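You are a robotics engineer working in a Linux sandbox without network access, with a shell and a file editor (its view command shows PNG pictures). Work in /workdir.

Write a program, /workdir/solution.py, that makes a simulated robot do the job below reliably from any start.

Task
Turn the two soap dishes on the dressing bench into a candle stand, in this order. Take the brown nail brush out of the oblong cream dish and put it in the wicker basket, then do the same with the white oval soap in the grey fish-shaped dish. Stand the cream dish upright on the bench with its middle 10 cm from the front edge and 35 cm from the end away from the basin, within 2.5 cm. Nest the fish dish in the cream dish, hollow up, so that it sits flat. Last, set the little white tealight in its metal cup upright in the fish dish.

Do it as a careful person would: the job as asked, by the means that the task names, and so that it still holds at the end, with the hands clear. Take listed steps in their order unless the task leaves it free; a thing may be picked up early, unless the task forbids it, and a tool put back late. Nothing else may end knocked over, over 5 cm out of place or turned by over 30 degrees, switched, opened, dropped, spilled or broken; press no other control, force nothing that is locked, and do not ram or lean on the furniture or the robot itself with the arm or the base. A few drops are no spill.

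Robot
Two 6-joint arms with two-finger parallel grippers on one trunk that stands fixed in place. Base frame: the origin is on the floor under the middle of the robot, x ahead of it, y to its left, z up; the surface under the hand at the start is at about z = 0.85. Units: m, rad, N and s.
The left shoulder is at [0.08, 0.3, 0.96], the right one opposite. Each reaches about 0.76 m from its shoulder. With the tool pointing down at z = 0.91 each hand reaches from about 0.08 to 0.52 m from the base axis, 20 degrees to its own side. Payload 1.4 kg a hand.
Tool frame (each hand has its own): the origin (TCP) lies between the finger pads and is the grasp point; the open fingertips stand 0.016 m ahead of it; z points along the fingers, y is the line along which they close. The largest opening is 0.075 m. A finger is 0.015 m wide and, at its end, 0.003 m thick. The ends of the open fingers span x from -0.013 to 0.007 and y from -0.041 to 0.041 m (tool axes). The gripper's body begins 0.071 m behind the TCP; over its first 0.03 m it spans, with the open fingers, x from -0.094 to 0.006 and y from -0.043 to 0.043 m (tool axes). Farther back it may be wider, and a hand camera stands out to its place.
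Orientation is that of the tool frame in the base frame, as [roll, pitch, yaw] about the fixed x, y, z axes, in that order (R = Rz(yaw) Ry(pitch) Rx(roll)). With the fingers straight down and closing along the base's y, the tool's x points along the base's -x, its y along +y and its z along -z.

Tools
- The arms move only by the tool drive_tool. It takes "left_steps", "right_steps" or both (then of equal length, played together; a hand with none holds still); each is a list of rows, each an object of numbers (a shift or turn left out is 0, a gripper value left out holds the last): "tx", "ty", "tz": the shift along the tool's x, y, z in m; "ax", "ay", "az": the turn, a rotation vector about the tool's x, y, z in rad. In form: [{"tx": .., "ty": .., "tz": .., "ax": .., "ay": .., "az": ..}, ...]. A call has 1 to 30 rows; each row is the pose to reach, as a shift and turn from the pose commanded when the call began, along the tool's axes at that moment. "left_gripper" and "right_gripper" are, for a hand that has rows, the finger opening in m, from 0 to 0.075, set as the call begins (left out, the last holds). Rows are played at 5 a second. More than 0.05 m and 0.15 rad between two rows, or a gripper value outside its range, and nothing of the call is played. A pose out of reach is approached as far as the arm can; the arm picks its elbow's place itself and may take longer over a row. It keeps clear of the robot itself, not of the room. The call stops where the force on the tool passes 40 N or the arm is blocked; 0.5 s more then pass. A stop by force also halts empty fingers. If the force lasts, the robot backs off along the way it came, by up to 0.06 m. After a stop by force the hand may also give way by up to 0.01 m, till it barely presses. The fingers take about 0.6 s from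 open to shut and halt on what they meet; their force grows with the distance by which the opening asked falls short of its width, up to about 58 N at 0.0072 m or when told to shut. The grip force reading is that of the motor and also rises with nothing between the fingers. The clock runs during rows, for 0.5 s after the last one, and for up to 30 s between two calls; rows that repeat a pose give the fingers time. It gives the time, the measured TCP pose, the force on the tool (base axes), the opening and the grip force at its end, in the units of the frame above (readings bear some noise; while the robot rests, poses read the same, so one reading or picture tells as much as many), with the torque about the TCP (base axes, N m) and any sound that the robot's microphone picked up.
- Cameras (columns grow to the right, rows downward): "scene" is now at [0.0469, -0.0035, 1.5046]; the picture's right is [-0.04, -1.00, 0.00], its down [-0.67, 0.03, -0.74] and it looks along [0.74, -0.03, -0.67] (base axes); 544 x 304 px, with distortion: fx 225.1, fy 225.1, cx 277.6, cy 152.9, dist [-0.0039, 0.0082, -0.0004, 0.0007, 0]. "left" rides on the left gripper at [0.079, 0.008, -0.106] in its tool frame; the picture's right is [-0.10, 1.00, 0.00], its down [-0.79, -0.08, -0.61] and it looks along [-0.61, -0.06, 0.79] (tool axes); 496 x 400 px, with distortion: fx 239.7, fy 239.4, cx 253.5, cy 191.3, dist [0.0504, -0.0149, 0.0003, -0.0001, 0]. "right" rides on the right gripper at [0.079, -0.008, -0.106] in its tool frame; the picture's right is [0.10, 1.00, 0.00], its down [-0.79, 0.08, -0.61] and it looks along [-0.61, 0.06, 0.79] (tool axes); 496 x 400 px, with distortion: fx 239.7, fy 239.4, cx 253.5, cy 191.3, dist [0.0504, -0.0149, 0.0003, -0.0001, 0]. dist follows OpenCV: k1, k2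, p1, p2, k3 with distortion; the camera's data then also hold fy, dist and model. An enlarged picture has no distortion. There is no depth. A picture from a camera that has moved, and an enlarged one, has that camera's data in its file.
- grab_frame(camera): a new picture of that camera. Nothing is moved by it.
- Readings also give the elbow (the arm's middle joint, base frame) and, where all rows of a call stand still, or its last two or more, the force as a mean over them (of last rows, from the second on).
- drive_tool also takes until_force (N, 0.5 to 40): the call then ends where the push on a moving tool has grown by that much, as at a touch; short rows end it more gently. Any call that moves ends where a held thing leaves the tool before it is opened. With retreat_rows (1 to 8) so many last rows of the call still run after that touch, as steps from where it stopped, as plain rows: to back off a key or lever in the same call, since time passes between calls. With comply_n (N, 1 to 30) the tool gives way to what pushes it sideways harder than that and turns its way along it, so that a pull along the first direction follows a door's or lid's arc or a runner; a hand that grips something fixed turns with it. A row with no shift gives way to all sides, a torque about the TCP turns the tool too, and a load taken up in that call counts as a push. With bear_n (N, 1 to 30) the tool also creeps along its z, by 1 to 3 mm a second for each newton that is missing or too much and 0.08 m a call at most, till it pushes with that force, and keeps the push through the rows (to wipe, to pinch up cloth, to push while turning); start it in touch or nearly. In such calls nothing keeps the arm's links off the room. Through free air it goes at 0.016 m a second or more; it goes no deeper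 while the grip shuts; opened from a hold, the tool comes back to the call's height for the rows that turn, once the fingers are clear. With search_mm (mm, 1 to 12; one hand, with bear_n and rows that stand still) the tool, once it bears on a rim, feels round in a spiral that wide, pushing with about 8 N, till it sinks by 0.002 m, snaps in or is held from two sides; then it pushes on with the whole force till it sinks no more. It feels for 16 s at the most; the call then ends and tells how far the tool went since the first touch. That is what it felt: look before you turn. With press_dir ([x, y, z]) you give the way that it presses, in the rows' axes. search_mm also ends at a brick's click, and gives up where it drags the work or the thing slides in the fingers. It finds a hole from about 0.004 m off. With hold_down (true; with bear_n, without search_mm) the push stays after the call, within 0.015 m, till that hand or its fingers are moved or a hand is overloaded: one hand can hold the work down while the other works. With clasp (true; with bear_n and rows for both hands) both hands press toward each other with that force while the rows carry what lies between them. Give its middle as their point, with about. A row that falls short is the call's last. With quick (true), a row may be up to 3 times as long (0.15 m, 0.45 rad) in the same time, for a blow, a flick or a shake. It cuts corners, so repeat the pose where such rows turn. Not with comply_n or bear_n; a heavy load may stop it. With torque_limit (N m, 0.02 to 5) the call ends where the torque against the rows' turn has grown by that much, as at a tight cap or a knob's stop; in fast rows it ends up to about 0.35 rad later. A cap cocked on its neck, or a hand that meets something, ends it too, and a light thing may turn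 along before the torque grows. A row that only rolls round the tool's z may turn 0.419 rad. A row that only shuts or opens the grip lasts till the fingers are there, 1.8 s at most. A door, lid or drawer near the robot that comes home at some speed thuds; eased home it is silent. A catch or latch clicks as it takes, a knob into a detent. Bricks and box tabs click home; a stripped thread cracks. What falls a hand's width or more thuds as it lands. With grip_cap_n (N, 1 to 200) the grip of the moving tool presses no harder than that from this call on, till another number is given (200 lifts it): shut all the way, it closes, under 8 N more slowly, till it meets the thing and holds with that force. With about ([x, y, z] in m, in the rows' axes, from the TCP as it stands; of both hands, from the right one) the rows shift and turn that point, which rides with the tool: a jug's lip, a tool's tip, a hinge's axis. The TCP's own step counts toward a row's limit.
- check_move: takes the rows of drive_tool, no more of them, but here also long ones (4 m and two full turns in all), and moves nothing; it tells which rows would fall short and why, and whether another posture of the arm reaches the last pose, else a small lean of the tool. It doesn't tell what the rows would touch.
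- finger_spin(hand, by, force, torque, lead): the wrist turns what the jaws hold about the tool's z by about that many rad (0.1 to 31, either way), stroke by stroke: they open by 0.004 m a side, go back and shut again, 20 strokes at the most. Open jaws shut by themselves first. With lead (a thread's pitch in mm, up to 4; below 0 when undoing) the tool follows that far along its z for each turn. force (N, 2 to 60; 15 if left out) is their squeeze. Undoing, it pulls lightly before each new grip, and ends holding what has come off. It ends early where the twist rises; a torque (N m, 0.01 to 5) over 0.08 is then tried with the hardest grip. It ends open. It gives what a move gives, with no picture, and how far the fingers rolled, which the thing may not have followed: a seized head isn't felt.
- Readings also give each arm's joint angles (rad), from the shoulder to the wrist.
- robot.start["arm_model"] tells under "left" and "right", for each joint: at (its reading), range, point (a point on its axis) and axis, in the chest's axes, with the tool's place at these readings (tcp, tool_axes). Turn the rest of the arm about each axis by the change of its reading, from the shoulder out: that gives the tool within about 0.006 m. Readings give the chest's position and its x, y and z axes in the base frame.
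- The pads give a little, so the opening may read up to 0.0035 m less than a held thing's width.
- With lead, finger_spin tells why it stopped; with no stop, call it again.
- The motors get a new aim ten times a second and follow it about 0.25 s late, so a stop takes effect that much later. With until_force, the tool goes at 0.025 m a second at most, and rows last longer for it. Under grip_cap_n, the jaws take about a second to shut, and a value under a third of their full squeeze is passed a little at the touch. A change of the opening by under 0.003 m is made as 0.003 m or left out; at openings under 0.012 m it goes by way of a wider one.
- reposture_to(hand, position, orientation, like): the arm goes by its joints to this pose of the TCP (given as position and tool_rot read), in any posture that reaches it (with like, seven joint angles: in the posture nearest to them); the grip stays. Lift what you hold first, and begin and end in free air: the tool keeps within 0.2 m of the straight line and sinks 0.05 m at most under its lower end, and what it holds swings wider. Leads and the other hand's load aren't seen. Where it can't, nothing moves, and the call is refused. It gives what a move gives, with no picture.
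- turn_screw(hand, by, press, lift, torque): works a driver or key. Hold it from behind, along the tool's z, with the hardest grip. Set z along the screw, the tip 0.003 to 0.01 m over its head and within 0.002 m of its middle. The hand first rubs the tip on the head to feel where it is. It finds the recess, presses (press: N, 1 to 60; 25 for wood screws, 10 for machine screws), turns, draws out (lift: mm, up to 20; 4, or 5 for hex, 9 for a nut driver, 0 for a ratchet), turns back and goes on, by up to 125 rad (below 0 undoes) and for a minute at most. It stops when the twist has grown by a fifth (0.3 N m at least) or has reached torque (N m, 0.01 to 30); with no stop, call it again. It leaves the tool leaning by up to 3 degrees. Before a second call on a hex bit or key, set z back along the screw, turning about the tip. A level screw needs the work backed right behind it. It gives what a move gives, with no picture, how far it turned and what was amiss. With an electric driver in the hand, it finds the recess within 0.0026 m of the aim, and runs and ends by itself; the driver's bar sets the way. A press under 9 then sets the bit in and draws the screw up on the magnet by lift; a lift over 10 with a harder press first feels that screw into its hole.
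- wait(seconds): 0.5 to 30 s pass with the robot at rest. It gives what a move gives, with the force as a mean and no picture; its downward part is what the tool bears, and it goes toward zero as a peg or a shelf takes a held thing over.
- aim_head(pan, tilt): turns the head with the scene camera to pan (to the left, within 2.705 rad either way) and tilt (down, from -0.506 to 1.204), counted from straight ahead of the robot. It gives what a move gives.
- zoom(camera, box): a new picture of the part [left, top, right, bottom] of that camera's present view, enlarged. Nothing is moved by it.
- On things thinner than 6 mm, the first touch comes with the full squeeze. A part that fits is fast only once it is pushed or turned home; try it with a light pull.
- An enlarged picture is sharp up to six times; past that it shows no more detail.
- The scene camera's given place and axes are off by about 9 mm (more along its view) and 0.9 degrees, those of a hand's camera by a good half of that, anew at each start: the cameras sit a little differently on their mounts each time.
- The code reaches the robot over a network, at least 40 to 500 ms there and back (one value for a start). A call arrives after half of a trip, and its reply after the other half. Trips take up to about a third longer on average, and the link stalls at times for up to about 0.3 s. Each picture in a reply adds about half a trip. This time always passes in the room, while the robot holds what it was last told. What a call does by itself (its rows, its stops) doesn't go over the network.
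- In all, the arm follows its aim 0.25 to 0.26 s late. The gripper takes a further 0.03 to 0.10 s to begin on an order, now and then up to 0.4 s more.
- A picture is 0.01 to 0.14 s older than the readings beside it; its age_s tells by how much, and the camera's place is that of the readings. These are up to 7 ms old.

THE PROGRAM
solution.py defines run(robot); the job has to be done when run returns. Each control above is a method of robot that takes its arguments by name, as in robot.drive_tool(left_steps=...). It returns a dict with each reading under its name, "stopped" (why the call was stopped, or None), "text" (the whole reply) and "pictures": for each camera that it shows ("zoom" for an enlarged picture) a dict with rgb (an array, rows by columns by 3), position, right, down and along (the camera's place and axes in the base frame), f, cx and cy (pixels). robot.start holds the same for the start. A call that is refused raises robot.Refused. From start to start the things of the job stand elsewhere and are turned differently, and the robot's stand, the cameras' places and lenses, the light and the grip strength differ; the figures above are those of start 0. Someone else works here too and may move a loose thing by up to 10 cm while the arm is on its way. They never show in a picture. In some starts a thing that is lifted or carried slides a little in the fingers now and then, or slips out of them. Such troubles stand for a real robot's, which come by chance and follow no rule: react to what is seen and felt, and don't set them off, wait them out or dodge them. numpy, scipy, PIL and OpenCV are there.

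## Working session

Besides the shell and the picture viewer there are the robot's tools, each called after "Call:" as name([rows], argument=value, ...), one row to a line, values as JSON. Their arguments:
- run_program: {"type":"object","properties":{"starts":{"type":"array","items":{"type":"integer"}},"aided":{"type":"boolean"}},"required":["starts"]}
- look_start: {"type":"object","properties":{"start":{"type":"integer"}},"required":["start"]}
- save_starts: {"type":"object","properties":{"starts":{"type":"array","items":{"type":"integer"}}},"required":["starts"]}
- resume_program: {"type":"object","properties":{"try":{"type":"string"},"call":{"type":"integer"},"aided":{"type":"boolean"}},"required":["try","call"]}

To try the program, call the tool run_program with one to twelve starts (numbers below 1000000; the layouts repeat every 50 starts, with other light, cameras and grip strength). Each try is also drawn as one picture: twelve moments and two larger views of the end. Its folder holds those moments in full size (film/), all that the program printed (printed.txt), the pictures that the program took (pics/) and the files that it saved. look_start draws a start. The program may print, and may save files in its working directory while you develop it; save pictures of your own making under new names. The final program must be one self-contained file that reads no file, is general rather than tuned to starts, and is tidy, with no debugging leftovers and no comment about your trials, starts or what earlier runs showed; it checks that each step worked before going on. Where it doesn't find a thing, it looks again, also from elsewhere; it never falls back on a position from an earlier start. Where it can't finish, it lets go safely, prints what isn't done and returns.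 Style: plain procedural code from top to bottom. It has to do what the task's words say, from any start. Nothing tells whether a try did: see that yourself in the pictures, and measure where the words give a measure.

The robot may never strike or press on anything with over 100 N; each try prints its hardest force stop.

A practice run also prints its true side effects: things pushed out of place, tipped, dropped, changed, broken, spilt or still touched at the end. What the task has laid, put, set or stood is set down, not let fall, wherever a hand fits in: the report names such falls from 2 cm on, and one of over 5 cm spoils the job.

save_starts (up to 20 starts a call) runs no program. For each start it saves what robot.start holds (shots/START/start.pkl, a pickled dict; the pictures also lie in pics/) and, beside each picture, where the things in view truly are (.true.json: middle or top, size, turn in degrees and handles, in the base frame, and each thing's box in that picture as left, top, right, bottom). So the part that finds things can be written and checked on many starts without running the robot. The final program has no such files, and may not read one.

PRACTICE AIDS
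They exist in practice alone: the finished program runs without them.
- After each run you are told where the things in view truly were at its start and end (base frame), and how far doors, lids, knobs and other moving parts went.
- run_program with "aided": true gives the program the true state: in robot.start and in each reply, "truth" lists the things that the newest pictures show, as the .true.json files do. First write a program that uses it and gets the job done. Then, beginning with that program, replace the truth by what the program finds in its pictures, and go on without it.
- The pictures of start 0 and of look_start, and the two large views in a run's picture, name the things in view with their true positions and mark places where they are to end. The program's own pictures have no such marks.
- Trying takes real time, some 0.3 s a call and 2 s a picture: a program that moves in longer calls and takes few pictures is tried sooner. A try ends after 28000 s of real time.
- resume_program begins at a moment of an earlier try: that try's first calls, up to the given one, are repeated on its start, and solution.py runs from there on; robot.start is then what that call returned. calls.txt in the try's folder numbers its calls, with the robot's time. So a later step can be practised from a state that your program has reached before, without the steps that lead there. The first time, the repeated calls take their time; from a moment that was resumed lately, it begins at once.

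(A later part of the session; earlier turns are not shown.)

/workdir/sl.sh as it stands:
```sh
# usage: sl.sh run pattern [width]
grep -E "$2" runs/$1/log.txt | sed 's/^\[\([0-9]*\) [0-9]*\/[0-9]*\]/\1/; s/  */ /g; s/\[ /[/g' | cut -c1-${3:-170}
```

```bash
cd /workdir; sh sl.sh 020_start0 'SHIFT|watch|dab|REL' 150 | cut -c1-125 | sed 's/watch.*was/was/' | head -90
```

```text
138 SHIFT -0.0004 [16.8 53.7 44.8 71.1 70.1 11.5]
143 was [-0.1 -0.6 19. ] [0. 0.3 -0.4] now [0.2 -2.5 16. ] [0.5 -0.3 -1.2] true [-2. -3. 19.] t0 y-1.0
144 dab [-0.3 -0.1 -0.7 0.5 0.1 -0.6]
145 dab [-0.6 -0.6 6.1 0.5 -0. -0.6]
146 dab [0.1 0.9 -0.3 0.5 0.2 -0.4]
148 was [-3.3 1.1 19. ] [0.2 0.9 0.4] now [-3.2 -0.9 17. ] [0.4 0.6 -0.2] true [-4. -1. 18.] t1 y0.0
149 dab [-0.5 -0.2 2.4 0.4 0.4 -0. ]
150 dab [-0.1 0. -0.4 0.1 0.7 0.1]
152 was [-0.1 2.4 16.9] [-0.1 1.1 0.4] now [0.1 -0.2 14.5] [0.1 0.6 -0.5] true [-1. 0. 15.] t1 y0.0
153 dab [0.2 -0.4 -1. 0. 0.9 -0.4]
155 was [-0.2 2.3 16.7] [-0.3 1.2 0.4] now [0. -0.2 14.2] [-0.1 0.8 -0.5] true [-1. 0. 15.] t1 y0.0
156 dab [0.2 0.1 -1.1 -0.2 1.1 -0.4]
158 was [0.8 1.6 15.4] [-0.6 1.5 -0.3] now [1. -0.2 12.5] [-0.3 1. -0.9] true [-1. -1. 15.] t2 y-1.0
159 dab [-2.8 -0.3 -1. -0.1 1.8 -0.7]
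160 dab [-0.9 0.3 -1.4 0.3 1.1 -0.7]
161 dab [0.1 0.6 1. 0.2 0.9 -0.7]
163 was [0.4 3.2 17.9] [-0.1 1.1 -0.4] now [0.8 1.5 15. ] [-0.3 0.5 0.1] true [-1. 1. 18.] t1 y0.0
164 dab [-1.1 0.5 -1.9 -0.1 0.9 0.1]
165 dab [-0.7 0.2 1.1 -0.1 0.7 0.1]
166 dab [1.1 -0.3 -0.1 -0.2 0.2 -0. ]
167 dab [-1.3 0.6 -1.4 -0. 0.6 -0.2]
169 was [-3. 2.9 16.8] [0.1 1.4 -0.7] now [-2.8 1. 15.4] [0.2 1. -0.8] true [-3. 1. 16.] t1 y-1.0
170 dab [0.5 -0.1 5.5 0. 0.2 -0.8]
171 dab [-0.8 0.1 -1.1 0.5 1.1 -0.4]
172 dab [0.3 0.1 -0.7 0.3 0.8 -0.3]
174 was [1.2 1.7 15.4] [0. 1. -0.3] now [1.4 -0.1 12.6] [0.1 0.6 -0.6] true [-1. 0. 15.] t1 y0.0
175 dab [-1.1 0.3 -1.8 0.2 0.9 -0.6]
176 dab [-1.6 0.7 -0.3 0.2 1.1 -0.6]
177 dab [-0.3 -0.2 1. 0.2 0.7 -0.6]
178 RELEASE 0.0175
179 was [-1. 1.6 14. ] [0. 0. -0.3] now [-5. -0. 12.3] [0.3 5. -0.6] true [-5. -1. 13.] t5 y0.0
182 SHIFT -0.0004 [17.5 42.4 66.6 53.7 73. 16.3]
187 was [-0.7 3.6 20.6] [0.8 0.3 0.1] now [-0.8 1. 18.7] [1.1 0.2 -0.3] true [-2. 1. 20.] t0 y0.0
188 dab [1.8 0.4 4.4 0.8 -0.1 -0. ]
189 dab [0.1 1. 1.7 0.9 0.1 -0.1]
190 dab [0.4 -0.8 1.5 0.4 0.1 -0.2]
191 dab [-1.3 0.6 -0. 0.5 0.5 -0. ]
193 was [-1.5 2.4 17.6] [0.4 -0. 1.5] now [-1.6 -0.8 14.7] [0.4 0.1 0.4] true [-3. -1. 17.] t1 y0.0
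194 dab [1.7 -1.2 2.7 0.3 -0.2 0.4]
195 dab [0.1 -0.5 -1.2 0.3 0.1 0.2]
197 was [-2.5 2.1 17.5] [0.2 0.5 1.2] now [-2.6 -0.7 16.5] [0.3 0.5 0.6] true [-2. -1. 16.] t1 y0.0
198 dab [-0. 1.2 0.7 0.3 0.5 0.7]
200 was [-0.7 4.3 17.3] [0.5 0.2 1.4] now [-0.8 0.7 15.9] [0.4 0.5 0.1] true [0. 1. 15.] t1 y0.0
201 RELEASE 0.0175
202 was [-0.7 4.3 14. ] [0. 0. 1.4] now [-0.4 1.7 14.1] [1.6 1.2 0.1] true [0. 1. 15.] t1 y0.0
207 SHIFT -0.0008 [17.9 39.9 70.3 49.4 75. 16.2]
214 was [0.3 3.2 19.5] [0.3 -1.4 0.2] now [0.2 0.8 18.7] [0.5 -1.3 -0.5] true [0. 0. 19.] t2 y0.0
215 dab [2.6 0.1 6.3 0.1 -1.5 -0.3]
216 dab [-0.1 -0.7 3.5 -0.1 -0.9 -0.3]
217 dab [2.2 -0.8 3.4 -0.1 -0.8 -0.1]
218 dab [1.3 -0.5 -1.1 -0.3 -0.5 0. ]
220 was [0.6 0.4 15.9] [-0.6 -0.9 1.6] now [0.4 -1.7 14.9] [-0.4 -0.7 0.6] true [0. -2. 15.] t1 y0.0
221 dab [-0.3 -1.1 1.5 -0.4 -0.2 0.6]
222 dab [-0. -1.3 0. -0.4 -0.2 0.7]
223 dab [0. 0.3 -0.3 -0.3 -0.3 0.4]
225 was [0.1 2.9 16.5] [-0.4 -0.6 1.4] now [-0. -0.2 15.2] [-0.4 -0.3 0.1] true [0. 0. 15.] t1 y1.0
226 dab [0.1 0.1 1.3 -0.1 -0.1 0.2]
228 was [-0.4 3.6 17.8] [-0.1 -0.2 0.8] now [-0.6 1. 16.7] [0.1 0. -0.1] true [0. 1. 16.] t1 y1.0
229 RELEASE 0.0175
230 was [-0.4 3.6 14. ] [0. 0. 0.8] now [-0.1 1.8 14.3] [1.1 0.5 0.3] true [0. 1. 15.] t1 y1.0
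235 SHIFT 0 [17.5 38.5 72.9 47.6 74.1 15.8]
240 was [1.6 4.4 20.9] [1.1 -1. 0.1] now [1.5 1.6 19.8] [1.4 -0.9 -0.3] true [2. 1. 19.] t1 y0.0
241 dab [-0.2 0.6 4.4 0.9 -0.6 -0.3]
242 dab [1.1 -0.1 3.6 0.5 -0.8 -0. ]
243 dab [-0. -0.4 2.5 0.3 -0.5 -0. ]
244 dab [1.1 -0.2 1.8 0.3 -0.6 0.1]
246 was [0.9 2.2 18.6] [0.5 -0.6 0.9] now [0.8 -0.6 16.6] [0.9 -0.5 0.7] true [1. -2. 16.] t1 y1.0
247 dab [1.7 -1.4 0.2 0.4 -0.3 0.4]
248 dab [-0.1 -0.3 -0.3 0.3 0.2 0.5]
250 was [-0.6 1.6 17. ] [-0.5 -0.2 1.8] now [-0.7 -1.4 15.8] [-0.4 -0.1 1.5] true [0. -2. 15.] t2 y1.0
251 dab [-0.8 -0.2 0.6 -0.5 0. 1.2]
252 dab [0.9 -1.3 0.9 -0.7 -0.6 0.7]
253 dab [-0.7 -0.2 0.5 -0.5 -0.1 0.8]
254 dab [1.8 -1. 1.2 -0.5 -0.6 0.3]
256 was [2.2 1.4 17.4] [-0.6 -1.2 2.4] now [2. -1.2 16.2] [-0.6 -0.9 1.9] true [2. -1. 16.] t2 y2.0
257 dab [0.4 1.3 0.1 -0.3 -0.7 1.2]
259 was [0.1 4.1 16.8] [-0.3 -0.6 1. ] now [-0. 1.2 15.7] [-0.2 -0.4 1.1] true [0. 1. 15.] t2 y1.0
260 RELEASE 0.0175
261 was [0.1 4.1 14. ] [0. 0. 1.] now [-0.1 1.9 14.2] [0.4 0.4 1.3] true [0. 1. 15.] t2 y1.0
265 SHIFT -0.0004 [17.1 39.2 71.6 48.5 73.1 13.8]
270 was [0.8 3.8 18.8] [1. -1.1 0.4] now [0.7 0.9 17.5] [1.2 -1. 0.3] true [1. 0. 17.] t1 y1.0
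271 dab [2. -1. 6.5 0.5 -1.3 0.1]
272 dab [0.3 0. 0.5 0.6 -0.4 0.4]
273 dab [0.2 -0.2 0.1 0.5 -0.4 0.3]
275 was [0.4 1.7 16.6] [0.5 -0.9 1.8] now [0.3 -1.3 15.1] [0.6 -0.6 0.4] true [0. -2. 15.] t1 y1.0
276 dab [0.1 -1.6 -0.1 0.2 -0.5 0.4]
277 dab [0.9 -0.1 0.6 0.2 -0.5 0.4]
278 dab [0.7 -0.2 -0.5 0.2 -0.4 0.4]
279 dab [0.3 -0.3 1.4 -0.4 -0.1 0.1]
281 was [2.3 0.8 16. ] [-1. -3. 1.6] now [2.2 -1.8 14. ] [-0.8 -2.8 1.4] true [3. -3. 14.] t4 y1.0
```

```bash
cd /workdir; sh sl.sh 020_start0 'SHIFT|watch|REL' 150 | cut -c1-125 | sed 's/watch.*was/was/' | tail -22;  sh sl.sh 020_start0 'look|held' 200 | cut -c1-160 | head -24
```

```text
304 was [-0.1 0.2 14. ] [0. 0. -0.7] now [4.4 -0.1 12.9] [1.3 -3.4 1.2] true [6. -2. 13.] t6 y1.0
307 SHIFT -0.0012 [18.2 34.4 80.2 39.9 75. 15.1]
312 was [1.2 2.5 17.7] [0.2 -1. 0.4] now [1.2 -0.1 16.6] [0.5 -0.9 0.6] true [2. -1. 16.] t1 y1.0
318 was [-0.4 1.3 16.7] [-0.6 -0.4 1.1] now [-0.4 -1.4 15.6] [-0.5 -0.4 0.5] true [0. -2. 15.] t2 y1.0
323 was [0.7 2. 17.5] [-0.5 -0.5 0.9] now [0.6 -0.5 16.2] [-0.4 -0.4 0.2] true [1. -1. 16.] t1 y0.0
328 was [-0.4 3.2 16.5] [-0.7 -0.2 1. ] now [-0.4 1.2 15.8] [-0.6 -0.1 0.9] true [0. 1. 15.] t2 y1.0
331 was [-0.3 3. 16.4] [-0.3 -0.1 0.3] now [-0.3 1.1 15.7] [-0.1 -0.2 0.5] true [0. 1. 15.] t1 y1.0
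335 was [-0.3 1.8 16.5] [-0.4 -0.1 0.6] now [-0.3 -0.7 15.3] [-0.3 -0.2 0.1] true [0. -1. 15.] t1 y1.0
338 was [-0.4 2.1 16.6] [-0.2 -0.1 0.9] now [-0.4 -0.4 15.4] [0. 0. -0.] true [0. -1. 15.] t1 y0.0
344 was [-0.7 2.8 16.8] [0.1 0.1 0.4] now [-0.7 0.2 15.7] [0.2 0.1 0.2] true [0. 0. 15.] t1 y0.0
345 RELEASE 0.0175
346 was [-0.7 2.8 14. ] [0. 0. 0.4] now [0.1 0.2 14.6] [0.3 0.1 0.1] true [0. 0. 15.] t1 y0.0
349 SHIFT 0.0003 [17.7 36.6 76.1 46. 72.1 11.9]
356 was [-0.8 2.2 17.4] [0.9 1.9 -0.2] now [-0.7 -0.5 15.5] [0.9 1.7 -0.7] true [-1. -1. 16.] t2 y-1.0
362 was [-2.6 1.2 15.8] [-0.7 2.3 0.7] now [-2.6 -1.7 14.3] [-0.7 2.3 -0.1] true [-2. -2. 14.] t3 y0.0
368 was [-0.7 3.2 16.5] [0.2 0.9 0.2] now [-0.7 0.3 15.1] [0.3 0.7 0.1] true [0. 0. 15.] t1 y1.0
371 was [1.8 2.6 16.1] [0.9 -2.4 1.6] now [1.6 -0.4 14.8] [1.1 -2.1 1.3] true [2. 0. 14.] t3 y2.0
377 was [2.5 0.9 15.8] [-0.2 -2.3 1.6] now [2.4 -1.7 14.5] [-0.2 -2.1 1.1] true [3. -2. 14.] t3 y1.0
383 was [2.7 1.1 16.3] [-0.1 -1.9 1.7] now [2.6 -1.6 14.4] [-0.1 -1.8 0.6] true [2. -2. 15.] t2 y1.0
387 was [0.9 0.8 16.2] [-0.7 -1.4 1.8] now [0.8 -2.1 14.5] [-0.7 -1.4 0.7] true [1. -3. 15.] t2 y1.0
388 RELEASE 0.0175
389 was [0.9 0.8 14. ] [0. 0. 1.8] now [3.6 -1.4 13.2] [0.5 -2.9 1.1] true [6. -3. 13.] t6 y1.0
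142 look left tcp (491.0 91.9 900.3 y177 l160.5) corr [0.8 -0.6 -0.2 -0. -0.1 -0. ] bas 0.71/1 cre 0.44/1
142 held 0.82 [0.3 0.5 -0.7 -0.3 0.3 0.1] (487.7 49.1 869.0 y-6 l0.3) fish true [0.486, 0.058, 0.883] yaw 176.0 tilt 0 foot 0.868
147 look left tcp (488.2 94.2 900.2 y177 l160.6) corr [-2. -1.2 1.3 0. 0.1 -0.1] bas 0.72/0 cre 0.51/1
147 held 0.84 [-0. 0.1 -0.2 -0.1 -0.1 -0.1] (485.0 51.5 869.0 y-5 l0.9) fish true [0.485, 0.06, 0.882] yaw 177.0 tilt 1 foot 0.867
151 look left tcp (491.1 95.5 897.6 y178 l160.3) corr [0.3 0.2 0. 0. -0.1 0. ] bas 0.69/0 cre 0.50/0
151 held 0.82 [0.1 0.1 -0.4 0. 0.2 0.1] (488.0 52.8 866.9 y-5 l1.1) fish true [0.488, 0.061, 0.88] yaw 177.0 tilt 1 foot 0.864
154 look left tcp (490.8 95.4 897.3 y178 l160.2) corr [0.1 0. 0.2 0. -0.1 -0.1] bas 0.70/0 cre 0.49/0
154 held 0.83 [-0.1 -0. -0. 0. -0.1 -0.1] (487.7 52.7 866.7 y-4 l1.3) fish true [0.487, 0.061, 0.88] yaw 177.0 tilt 1 foot 0.863
157 look left tcp (491.6 95.2 895.9 y178 l160.1) corr [1. -0.6 -0.9 -0. -0.1 -0.1] bas 0.71/0 cre 0.45/0
157 held 0.82 [0. -0.1 0.2 0.1 0.1 -0. ] (488.3 52.2 865.4 y-5 l1.6) fish true [0.487, 0.061, 0.88] yaw 177.0 tilt 2 foot 0.862
162 look left tcp (490.8 96.5 898.9 y178 l160.4) corr [0.9 0.7 -0.9 -0.1 -0.1 0. ] bas 0.70/0 cre 0.45/0
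162 held 0.84 [-0. 0. 0.2 -0.1 -0.2 -0. ] (487.9 53.7 867.9 y-4 l1.1) fish true [0.486, 0.062, 0.883] yaw 178.0 tilt 1 foot 0.866
168 look left tcp (488.1 96.3 898.1 y178 l160.6) corr [-0.5 0.8 0.4 0. 0.1 0.1] bas 0.71/1 cre 0.47/0
168 held 0.83 [0. -0. 0.1 0. 0.1 0. ] (485.0 53.6 866.8 y-4 l1.4) fish true [0.484, 0.062, 0.881] yaw 177.0 tilt 1 foot 0.864
173 look left tcp (491.0 95.1 896.6 y178 l160.6) corr [0.8 -0.3 -0.4 -0.1 -0.1 -0.2] bas 0.70/0 cre 0.48/1
173 held 0.85 [-0. -0.1 -0. 0. -0.1 -0.1] (488.4 52.3 865.4 y-4 l1.0) fish true [0.487, 0.061, 0.88] yaw 178.0 tilt 1 foot 0.864
186 look left tcp (488.2 95.4 901.2 y-178 l156.6) corr [0.2 0.8 -0.6 0.1 -0.1 -0. ] bas 0.70/0 cre 0.45/0
186 held 0.83 [0. 1.2 -2.2 -0.4 0.4 0. ] (486.2 54.0 870.6 y-4 l0.8) fish true [0.486, 0.062, 0.884] yaw 178.0 tilt 1 foot 0.869
192 look left tcp (487.2 93.9 897.3 y-177 l156.2) corr [-0. -1.5 0.3 -0. -0.2 -0.2] bas 0.72/1 cre 0.43/0
192 held 0.77 [-0.3 0.5 -0.6 -0.4 -0.8 -0.8] (485.3 52.8 867.6 y-2 l0.4) fish true [0.484, 0.059, 0.881] yaw 178.0 tilt 1 foot 0.866
196 look left tcp (487.5 93.9 897.4 y-178 l156.2) corr [-1.1 -0.3 1.1 0.1 0.1 -0. ] bas 0.69/0 cre 0.50/1
196 held 0.82 [0.3 -0.3 0.2 0.3 0.7 0.6] (485.2 52.5 867.5 y-3 l0.5) fish true [0.485, 0.059, 0.881] yaw 178.0 tilt 1 foot 0.865
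199 look left tcp (489.4 95.6 896.8 y-178 l156.3) corr [-0.2 -0.3 0.2 0.1 -0. -0.1] bas 0.72/0 cre 0.52/0
199 held 0.79 [-0.2 0.4 -0.7 -0.3 -0.5 -0.3] (487.1 54.9 867.3 y-3 l0.5) fish true [0.487, 0.061, 0.88] yaw 178.0 tilt 1 foot 0.864
```

```bash
cd /workdir && wc -l p1.py p2.py p3.py p4.py dev.py && cat p4.py
```

```text
  464 p1.py
  162 p2.py
  205 p3.py
  482 p4.py
   88 dev.py
 1401 total

# ---------------------------------------------------------------- finding the things

FOUND = dict(basket=0.45, cream=0.58, fish=0.55, brush=0.6, soap=0.62, tealight=0.7)
WHOLE_BENCH = (0.3, -0.48), (0.85, 0.48)


def apart(a, b):
    return np.linalg.norm(a[:2, 3] - b[:2, 3])


def lies_in(world, kind, holder):
    return kind in world and holder in world and holder in FLOORS and LAYERS.index(kind) > LAYERS.index(holder) and \
        (np.abs(apply(inv(world[holder]), [world[kind][:3, 3]])[0, :2]) < FLOORS[holder][1:]).all()


def in_sight(world):
    """The known things but for those in the basket, whose walls hide them."""
    return [kind for kind in world if kind == 'bench' or not lies_in(world, kind, 'basket')]


def stand_on_support(eye, world, kind):
    """Slide a thing along the line of sight till it stands on the bench or on the floor of what holds it."""
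    pose, foot = world[kind], BENCH_Z
    for holder in FLOORS:
        if lies_in(world, kind, holder):
            foot = world[holder][2, 3] + (NESTED_HEIGHT if kind == 'fish' else FLOORS[holder][0])
    foot += 0.0015 * (kind == 'brush')
    sight = pose[:3, 3] + [0, 0, EDGE_HEIGHT[kind]] - eye
    x, y, _ = eye + sight * (foot + EDGE_HEIGHT[kind] - eye[2]) / sight[2]
    world[kind] = standing(x, y, foot, yaw_of(pose))


def fit_world(view, world, loose, spread, camera):
    """Fit the things in sight, and the camera, to a picture. The loose ones may be a centimetre off."""
    kinds = in_sight(world)
    things = [(kind, world[kind], np.array([0.003, 0, 0, 0, 0, 0.01]) if kind == 'bench'
               else sliding(kind, 0.01 if kind in loose else 0.002)) for kind in kinds]
    poses, matches, remaining = fit(view, things, spread, [camera] + [world[kind] for kind in kinds], (4,) + FINE)
    return poses[0], remaining, dict(zip(kinds, poses[1:])), dict(zip(kinds, matches))


def find_again(view, world, kind, region):
    """Search a picture for a thing and enter it in the world. What lay in the basket has moved with it."""
    match, pose = search(view, kind, BENCH_Z + 0.005 * (kind != 'basket'), *region)
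    if match < FOUND[kind]:
        return False
    contents = {other: inv(world[kind]) @ world[other] for other in LAYERS if kind == 'basket' and lies_in(world, other, kind)}
    world[kind] = pose
    stand_on_support(view['pose'][:3, 3], world, kind)
    world.update({other: world[kind] @ inside for other, inside in contents.items()})
    return True


def find_in_basket(view, world, kind):
    """Against the wicker the brush shows as a patch of half its warmth and the soap as one without any."""
    if GOALS[kind][0] != 'basket':
        return False
    grid = np.dstack(np.meshgrid(np.arange(-0.12, 0.12, 0.002), np.arange(-0.08, 0.08, 0.002), [0.03], indexing='ij'))
    grid = apply(world['basket'], grid)
    pixels = project(view, grid)
    free = cv2.erode(np.uint8(sample(view['free'], pixels) > 0.99), np.ones((9, 9), np.uint8)) > 0
    warmth = cv2.blur(sample(view['maps'], pixels)[..., 1], (9, 9))
    patch = free & (warmth < dict(brush=0.58, soap=0.2)[kind] * np.median(warmth[free])) if free.any() else free
    if patch.sum() < 15:
        return False
    if not lies_in(world, kind, 'basket'):
        world[kind] = standing(*grid[patch].mean(0)[:2], BENCH_Z + FLOORS['basket'][0], 0)
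    return True

# ---------------------------------------------------------------- the hand cameras

def hand_view(robot, arm):
    """A picture of the hand's camera, placed where the camera is believed to be. Nothing above the fingertips
    is the hand, however dark. What the hand holds is measured, unless it is the featureless soap, and blanked out."""
    view = make_view(robot.grab_frame(camera=arm['name'])['pictures'][arm['name']])
    arm['read'] = view['pose'] @ inv(arm['given mount'])
    view['pose'] = arm['mount']
    view['free'][14:int(project(view, [[0, 0, 0.016]])[0, 1]) - 10, 16:-16] = 1
    if arm['held'] and arm['held'][0] != 'soap':
        kind, in_hand = arm['held']
        pose, match = locate(view, kind, in_hand, [0.004, 0.0015, 0.004, 0.1 if kind in RIMS else 0.03, 0.1, 0.05], np.zeros(3))
        if match > 0.5:
            arm['held'] = kind, pose
    arm['view'] = dict(blanked(view, [arm['held']] if arm['held'] else []), pose=where(arm) @ arm['mount'])
    return arm['view']


def calibrate_mount(robot, arm):
    """Find where the camera sits on the hand from the outline of the open fingers."""
    view = hand_view(robot, arm)
    view = dict(view, pose=arm['mount'], free=np.ones_like(view['free']))
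    poses, [(match, _)], _ = fit(view, [('fingers', np.eye(4), np.zeros(6))], np.diag(np.repeat([0.005, 0.007], 3) ** 2),
                                 widths=(10, 6, 3, 1.5, 1))
    if match > 0.6:
        arm['mount'] = poses[0]
    return match > 0.6


def camera_doubt(arm):
    """How the camera's pose follows the arm's error, and that error's covariance after one more move."""
    slopes = slopes_of(lambda error: true_pose(arm, joints_now(arm), error) @ arm['mount'], arm['error'])
    return slopes, arm['spread'] + np.diag(np.repeat([0.002, 0.006, 0.002, 0.0, 0.0005], 3) ** 2)


def learn_from(arm, camera, remaining):
    """Correct the arm's error so that its camera is where a picture shows it to be."""
    slopes, spread = camera_doubt(arm)
    gain = spread @ slopes.T @ inv(slopes @ spread @ slopes.T)
    for _ in range(2):
        arm['error'] = arm['error'] + gain @ step_between(where(arm) @ arm['mount'], camera)
    arm['spread'] = spread - gain @ slopes @ spread + gain @ remaining @ gain.T
    arm['view']['pose'] = camera


def look(robot, arm, world):
    """Take a picture with the hand's camera, and correct from it both the arm and the places of the things.
    A thing that is not where it was is sought around there. Gives how well each thing matches."""
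    view = hand_view(robot, arm)
    slopes, spread = camera_doubt(arm)
    spread = slopes @ spread @ slopes.T
    camera = likeliest_camera(view, [(kind, world[kind], None) for kind in in_sight(world)], 2 * spread)
    camera, remaining, poses, matches = fit_world(view, world, [], spread, camera)
    moved = [kind for kind in LAYERS if kind in matches and matches[kind][1] > 0.6 and matches[kind][0] < FOUND[kind] - 0.15
             and find_again(dict(view, pose=camera), world, kind, world[kind][:2, 3] + [[-0.12], [0.12]])]
    if moved:
        camera, remaining, poses, matches = fit_world(view, world, moved, spread, camera)
    clear = {kind: poses[kind] for kind, (match, _) in matches.items() if match > 0.4 and kind != 'bench'}
    if clear:
        learn_from(arm, camera, remaining)
        world.update(clear)
    return collections.defaultdict(float, {kind: match for kind, (match, _) in matches.items()})

# ---------------------------------------------------------------- the head camera

def enlarged(robot, head, left, top, width):
    """An enlarged picture of the head's camera; its left, top and width are tangents of the angle of view."""
    lens = head['lens']
    box = np.array([lens['cx'], lens['cy']] * 2) + lens['f'] * np.array([left, top, left + width, top + 0.562 * width])
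    box = np.clip(box, 0, lens['rgb'].shape[1::-1] * 2)
    return robot.zoom(camera='scene', box=[int(side) for side in box])['pictures']['zoom']


def head_view(robot, head):
    """The bench as the head's camera sees it, pieced together from enlarged pictures."""
    zoomed, centre = 610.0, np.array([530.0, 300.0])
    canvas = np.zeros((560, 1060, 3), np.uint8)
    for corner in ((-0.88, -0.5), (-0.01, -0.5), (-0.88, -0.03), (-0.01, -0.03)):
        part = enlarged(robot, head, *corner, 0.89)
        scale = zoomed / part['f']
        mapping = np.c_[scale * np.eye(2), centre - scale * np.array([part['cx'], part['cy']])]
        cv2.warpAffine(part['rgb'], mapping, canvas.shape[1::-1], canvas, cv2.INTER_CUBIC, cv2.BORDER_TRANSPARENT)
    view = make_view(dict(part, rgb=canvas, f=zoomed, cx=centre[0], cy=centre[1]))
    return dict(view, pose=head.setdefault('pose', view['pose']))


def watch_nest(robot, head, world, fish, slack):
    """Measure the fish dish against the cream dish under it, in one sharp picture of the head's camera.
    Gives its pose, and whether both dishes showed."""
    x, y, depth = apply(inv(head['pose']) @ fish, [[-0.01, 0, 0.02]])[0]
    view = dict(make_view(enlarged(robot, head, x / depth - 0.25, y / depth - 0.14, 0.5)), pose=head['pose'])
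    (_, cream), [(cream_match, _)], _ = fit(blanked(view, [('fish', fish)]), [('cream', world['cream'], sliding('cream', 0.003))])
    view['pose'] = world['cream'] @ inv(cream) @ view['pose']
    fish, match = locate(view, 'fish', fish, slack, apply(fish, [[0, 0, 0.029]])[0])
    return fish, min(match, cream_match) > 0.45


def measure_nest(robot, head, world):
    """Find out how the fish dish leans where it lies in the cream dish."""
    level = standing(*world['fish'][:2, 3], BENCH_Z + NESTED_HEIGHT - 0.001, yaw_of(world['fish']))
    world['fish'] = watch_nest(robot, head, world, level, [0.004, 0.004, 0.001, 0.03, 0.1, 0.05])[0]


def level_head(view, head, world):
    """Correct the head camera's height and lean from the sizes and shapes of the things on the bench."""
    kinds = [kind for kind in LAYERS if kind in world]
    poses, _, _ = fit(view, [(kind, world[kind], sliding(kind, 0.02)) for kind in kinds],
                      np.diag([1e-4, 1e-4, 0.008, 0.01, 0.01, 1e-4]) ** 2, widths=(3, 2, 1.5, 0.9, 0.9))
    head['pose'] = poses[0]
    world.update(zip(kinds, poses[1:]))


def survey(robot, head, world):
    """Bring the world up to date with the head's camera. A thing that doesn't show is struck out."""
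    view = head_view(robot, head)
    matches = fit_world(view, world, LAYERS, None, view['pose'])[3] if world else {}
    lost = [kind for kind in LAYERS if kind not in world or kind in matches and matches[kind][0] < FOUND[kind] - 0.1]
    for kind in lost:
        if not find_again(view, world, kind, WHOLE_BENCH) and kind != 'basket':
            world.pop(kind, None)
    if 'cream' not in world and 'fish' in world:
        trial = dict(world, cream=standing(*world['fish'][:2, 3], BENCH_Z, yaw_of(world['fish'])))
        stand_on_support(view['pose'][:3, 3], trial, 'fish')
        if fit_world(view, trial, LAYERS, None, view['pose'])[3]['cream'][0] > 0.5:
            world.update(trial)
    if world:
        poses = fit_world(view, world, LAYERS, None, view['pose'])[2]
        world.update({kind: poses[kind] for kind in LAYERS if kind in poses})
    if lies_in(world, 'fish', 'cream'):
        measure_nest(robot, head, world)
    return view


def first_survey(robot):
    """Find the things and the bench's corner, with the head turned another way for as long as one is missing."""
    results = []
    for pan, tilt in ((0.0, 0.95), (0.12, 0.88), (-0.15, 1.0), (0.0, 0.85)):
        robot.aim_head(pan=pan, tilt=tilt)
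        head, world = dict(lens=robot.start['pictures']['scene']), {}
        for _ in range(2):
            view = survey(robot, head, world)
            if len(world) >= 3:
                level_head(view, head, world)
            if len(world) == len(LAYERS):
                break
        if world:
            corner = find_bench_corner(dict(view, pose=head['pose']), max(pose[1, 3] for pose in world.values()) + 0.04)
            world.update({} if corner is None else dict(bench=corner))
        if len(world) > len(LAYERS):
            return head, world
        results.append((len(world) + 9 * ('bench' in world and 'basket' in world), pan, tilt, head, world))
    _, pan, tilt, head, world = max(results, key=lambda result: result[0])
    robot.aim_head(pan=pan, tilt=tilt)
    return head, world

# ---------------------------------------------------------------- handling

PARKED = np.array([-0.9, -0.115, 1.84, 1.419, np.pi / 2, 0])
TOO_COSTLY = 15
FLAT = np.radians(2.5)


def lifted(pose, rise):
    return nudge(pose, [0, 0, rise, 0, 0, 0])


def drawn_out(pose, distance):
    """A tool pose moved upward along the plane of the finger pads."""
    closing = pose[:3, 1]
    return nudge(pose, np.r_[distance * unit([0, 0, 1] - closing[2] * closing), 0, 0, 0])


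def rise(robot, arm, height):
    start = where(arm)
    return follow(robot, arm, [raised(arm, start, part) for part in np.linspace(0, height, 2 + int(height / 0.012))[1:]], 0.07, True)


def come_down(robot, arm, pose):
    """Descend in two stages: the first takes up the joints' slack, so that the second ends where it should."""
    return glide(robot, arm, drawn_out(pose, 0.01)) and glide(robot, arm, pose) and settle(robot, arm, pose)


def park(robot, arm, world):
    travel(robot, arm, world, true_pose(arm, PARKED))
    set_fingers(robot, arm, FULL_OPENING)
    arm['spread'] = arm['spread'] + 0.05 * FIRST_DOUBT


def is_holding(arm):
    if not arm['held']:
        return False
    width = GRIPS[arm['held'][0]][1]
    return max(width - 0.008, 0.0005) < arm['opening'] < width + 0.008


def aim_at(robot, arm, world, kind, goal):
    """Bring the open hand over a thing, looking at it on the way and from there. Gives the grasp, or None."""
    for _ in range(3):
        grasp, cost = choose_grasp(arm, world, kind, goal)
        lookout = viewpoint(arm, world, apply(world[kind], body_points(kind)), world[kind] @ grasp)
        if cost > TOO_COSTLY or not travel(robot, arm, world, lookout):
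            return None
        if look(robot, arm, world)[kind] < 0.4:
            arm['spread'] = arm['spread'] + 0.5 * FIRST_DOUBT
            return None
        grasp, cost = choose_grasp(arm, world, kind, goal)
        before = world[kind]
        set_fingers(robot, arm, GRIPS[kind][0])
        if cost > TOO_COSTLY or not travel(robot, arm, world, drawn_out(before @ grasp, 0.03)):
            return None
        if look(robot, arm, world)[kind] > 0.3 and apart(before, world[kind]) < 0.008:
            return grasp
    return None


def grip(robot, arm, world, kind, grasp):
    if grasp is None or not come_down(robot, arm, world[kind] @ grasp):
        return False
    set_fingers(robot, arm, 0, GRIPS[kind][2])
    arm['held'] = kind, inv(grasp)
    del world[kind]
    return is_holding(arm)


def release(robot, arm, world):
    """Open the fingers a little. The thing is taken to lie right under them till a picture tells more."""
    kind, in_hand = arm['held']
    world[kind] = where(arm) @ in_hand
    stand_on_support(world[kind][:3, 3] + [0, 0, 1], world, kind)
    set_fingers(robot, arm, min(arm['opening'] + 0.014, FULL_OPENING))
    arm['held'] = None


def steer_into_nest(robot, arm, head, world, seat):
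    """Dab the fish dish onto the cream dish till it is at its seat. The hand's camera shows best how far it is off
    lengthwise, the head's how far sideways and in height."""
    if not come_down(robot, arm, lifted(world['cream'] @ seat @ inv(arm['held'][1]), 0.004)):
        return False
    for attempt in range(8):
        look(robot, arm, world)
        fish, seen = watch_nest(robot, head, world, where(arm) @ arm['held'][1], [0.0001, 0.002, 0.001, 0.01, 0.01, 0.02])
        if not seen:
            return False
        pose = world['cream'] @ seat @ inv(fish) @ where(arm)
        tolerance = np.array([0.0003, 0.0011, 0.0013, 0.02, 0.025, 0.04]) * (1 + 0.15 * attempt)
        for dabs in range(4):
            if (np.abs(step_between(where(arm) @ arm['held'][1], pose @ arm['held'][1])) < tolerance).all():
                break
            if not dab(robot, arm, pose):
                return False
        if dabs == 0:
            break
    return is_holding(arm)


def nest_fish(robot, arm, head, world, seat):
    """The fish dish rests flat only in the very middle of the cream dish's rim, and tends to tip tail down.
    Set it there, loosen the grip and look; if it has slid askew, take it again and aim more the other way."""
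    grasp, shift = inv(arm['held'][1]), -0.001
    for attempt in range(6):
        if attempt and not grip(robot, arm, world, 'fish', grasp):
            return
        if not steer_into_nest(robot, arm, head, world, seat @ frame((shift, 0, 0))):
            return
        release(robot, arm, world)
        measure_nest(robot, head, world)
        if lean_of(world['fish']) < FLAT:
            return
        shift -= 0.0007 * np.sign(world['fish'][2, 0])


def put_down(robot, arm, head, world, goal):
    """Carry the held thing over its goal, make sure from there that the goal is still in place, and set it down."""
    support = goal[0]
    look(robot, arm, world)
    for _ in range(3):
        seat, cost = choose_place(arm, world, goal)
        before, pose = world[support], world[support] @ seat @ inv(arm['held'][1])
        if cost > TOO_COSTLY or not travel(robot, arm, world, lifted(pose, 0.11 if support == 'basket' else 0.035)):
            return
        if look(robot, arm, world)[support] < 0.25 and support in ('basket', 'fish'):
            return
        if apart(before, world[support]) < 0.01:
            break
    else:
        return
    pose = world[support] @ seat @ inv(arm['held'][1])
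    if support == 'cream':
        nest_fish(robot, arm, head, world, seat)
    elif (support != 'basket' or travel(robot, arm, world, lifted(pose, 0.025))) and come_down(robot, arm, lifted(pose, 0.0015)):
        release(robot, arm, world)


def spare_goals(world, kind):
    """The roomiest spot along the bench's front on either side of the stand's place."""
    found = []
    for distances in (np.arange(0.19, 0.08, -0.02), np.arange(0.51, 0.72, 0.02)):
        spots = np.array([frame((0.1, -distance, 0)) for distance in distances])
        clouds = apply(world['bench'] @ spots, body_points(kind))
        cost = dread(gaps(world, clouds, [kind]), 0.025).sum(0) + np.abs(distances - 0.35)
        found.append((cost.min(), ('bench', spots[cost.argmin()])))
    return [goal for _, goal in sorted(found, key=lambda hit: hit[0])]


def move(robot, arm, head, world, kind, goal):
    """Take a thing to a goal, or else to a spare spot, and bring the empty hand back."""
    if grip(robot, arm, world, kind, aim_at(robot, arm, world, kind, goal)) and rise(robot, arm, 0.02):
        for target in [goal] + spare_goals(world, kind):
            if is_holding(arm):
                put_down(robot, arm, head, world, target)
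    if is_holding(arm):
        height = apply(where(arm), moving_points(arm))[:, 2].min() - BENCH_Z
        glide(robot, arm, lifted(where(arm), -height), until_force=8)
    if arm['held']:
        release(robot, arm, world)
    glide(robot, arm, drawn_out(where(arm), 0.016))
    rise(robot, arm, 0.03)
    park(robot, arm, world)


def seek(robot, arms, world, kind, last_pose):
    """Look for a thing with the hands' cameras: where it last was, in the basket and along the bench."""
    spots = [world['basket']] + [world['bench'] @ frame((0.2, -distance, 0)) for distance in (0.15, 0.4, 0.65)]
    for spot in spots if last_pose is None else [last_pose] + spots:
        x, y = spot[:2, 3]
        arm = arms[int(y < -0.05)]
        near = tool_pose((np.clip(x - 0.05, 0.4, 0.62), y, BENCH_Z + 0.1), np.arctan2(y - SHOULDER[1] * arm['side'], x), 0.7)
        if travel(robot, arm, world, viewpoint(arm, world, oval(0.08, 0.08, BENCH_Z) + [x, y, 0], near)):
            look(robot, arm, world)
        park(robot, arm, world)
        if find_in_basket(arm['view'], world, kind) or find_again(arm['view'], world, kind, spot[:2, 3] + [[-0.17], [0.17]]):
            return

# ---------------------------------------------------------------- the job

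# Each step's thing and its goal: what it is to stand on, and where in that one's frame.
GOALS = dict(brush=('basket', frame((0, 0, FLOORS['basket'][0]))), soap=('basket', frame((0, 0, FLOORS['basket'][0]))),
             cream=('bench', frame((0.10, -0.35, 0))), fish=('cream', frame((0, 0, NESTED_HEIGHT))),
             tealight=('fish', frame((0, 0, FLOORS['fish'][0]))))
STEPS = dict(brush='put the nail brush in the basket', soap='put the soap in the basket',
             cream='stand the cream dish at its place', fish='nest the fish dish flat in the cream dish',
             tealight='set the tealight in the fish dish')


def steps_left(world, most_lean):
    def is_done(kind, support, offset):
        if support == 'basket':
            return lies_in(world, kind, 'basket')
        return kind in world and support in world and apart(world[kind], world[support] @ offset) < 0.015 \
            and (kind != 'fish' or lean_of(world[kind]) < most_lean)
    return [kind for kind, goal in GOALS.items() if not is_done(kind, *goal)]


def best_move(arms, world, kind, goals, tries):
    """The cheapest way of taking a thing to one of the goals: its cost, arm, thing and goal.
    An arm that has tried before is less welcome."""
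    return min(((choose_grasp(arm, world, kind, goal)[1] + 0.3 * tries[kind, arm['name']], arm, kind, goal)
                for goal in goals for arm in arms), key=lambda plan: plan[0])


def next_move(arms, world, kind, tries):
    """The move that brings a thing to its goal. Whatever lies on it or in its way goes to a spare spot first,
    and so does the thing itself where no arm can take it all the way."""
    for other in reversed(LAYERS):
        if lies_in(world, other, kind):
            return best_move(arms, world, other, spare_goals(world, other), tries)
    plan = best_move(arms, world, kind, [GOALS[kind]], tries)
    for other in ('tealight', 'fish', 'cream') if plan[0] > 3 else ():
        if other in world and other != GOALS[kind][0] and apart(world[other], world[kind]) > 0.03 \
                and not any(lies_in(world, content, other) for content in LAYERS):
            cleared = {name: pose for name, pose in world.items() if name != other}
            if best_move(arms, cleared, kind, [GOALS[kind]], tries)[0] < plan[0] - 2:
                return best_move(arms, world, other, spare_goals(world, other), tries)
    return plan if plan[0] < TOO_COSTLY else best_move(arms, world, kind, spare_goals(world, kind), tries)


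def work(robot, arms, head, world):
    """Do the first step that the pictures show undone, till none is left or one keeps failing."""
    tries, last_poses = collections.Counter(), {}
    while True:
        todo = steps_left(world, FLAT if tries['fish'] < 3 else 3 * FLAT)
        if not todo or tries[todo[0]] >= 8:
            return
        tries[todo[0]] += 1
        if todo[0] not in world:
            seek(robot, arms, world, todo[0], last_poses.get(todo[0]))
            if todo[0] not in world:
                return
        cost, arm, kind, goal = next_move(arms, world, todo[0], tries)
        if cost > TOO_COSTLY:
            return
        tries[kind, arm['name']] += 1
        move(robot, arm, head, world, kind, goal)
        last_poses.update(world)
        view = survey(robot, head, world)
        if kind not in in_sight(world) and not find_in_basket(view, world, kind) and not find_again(view, world, kind, WHOLE_BENCH):
            seek(robot, arms, world, kind, last_poses[kind])


def run(robot):
    arms = [new_arm(name, robot.start) for name in ('left', 'right')]
    for arm in arms:
        up = [raised(arm, where(arm), height) for height in np.arange(0.02, 0.13, 0.02)]
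        follow(robot, arm, up + list(np.linspace(up[-1], PARKED, 20)))
        if not calibrate_mount(robot, arm):
            follow(robot, arm, np.linspace(PARKED, PARKED + [0.15, 0, 0, 0, 0, 0.5], 10))
            calibrate_mount(robot, arm)
    head, world = first_survey(robot)
    if 'bench' in world and 'basket' in world:
        work(robot, arms, head, world)
    for kind in steps_left(world, FLAT):
        print('Not done:', STEPS[kind])
```

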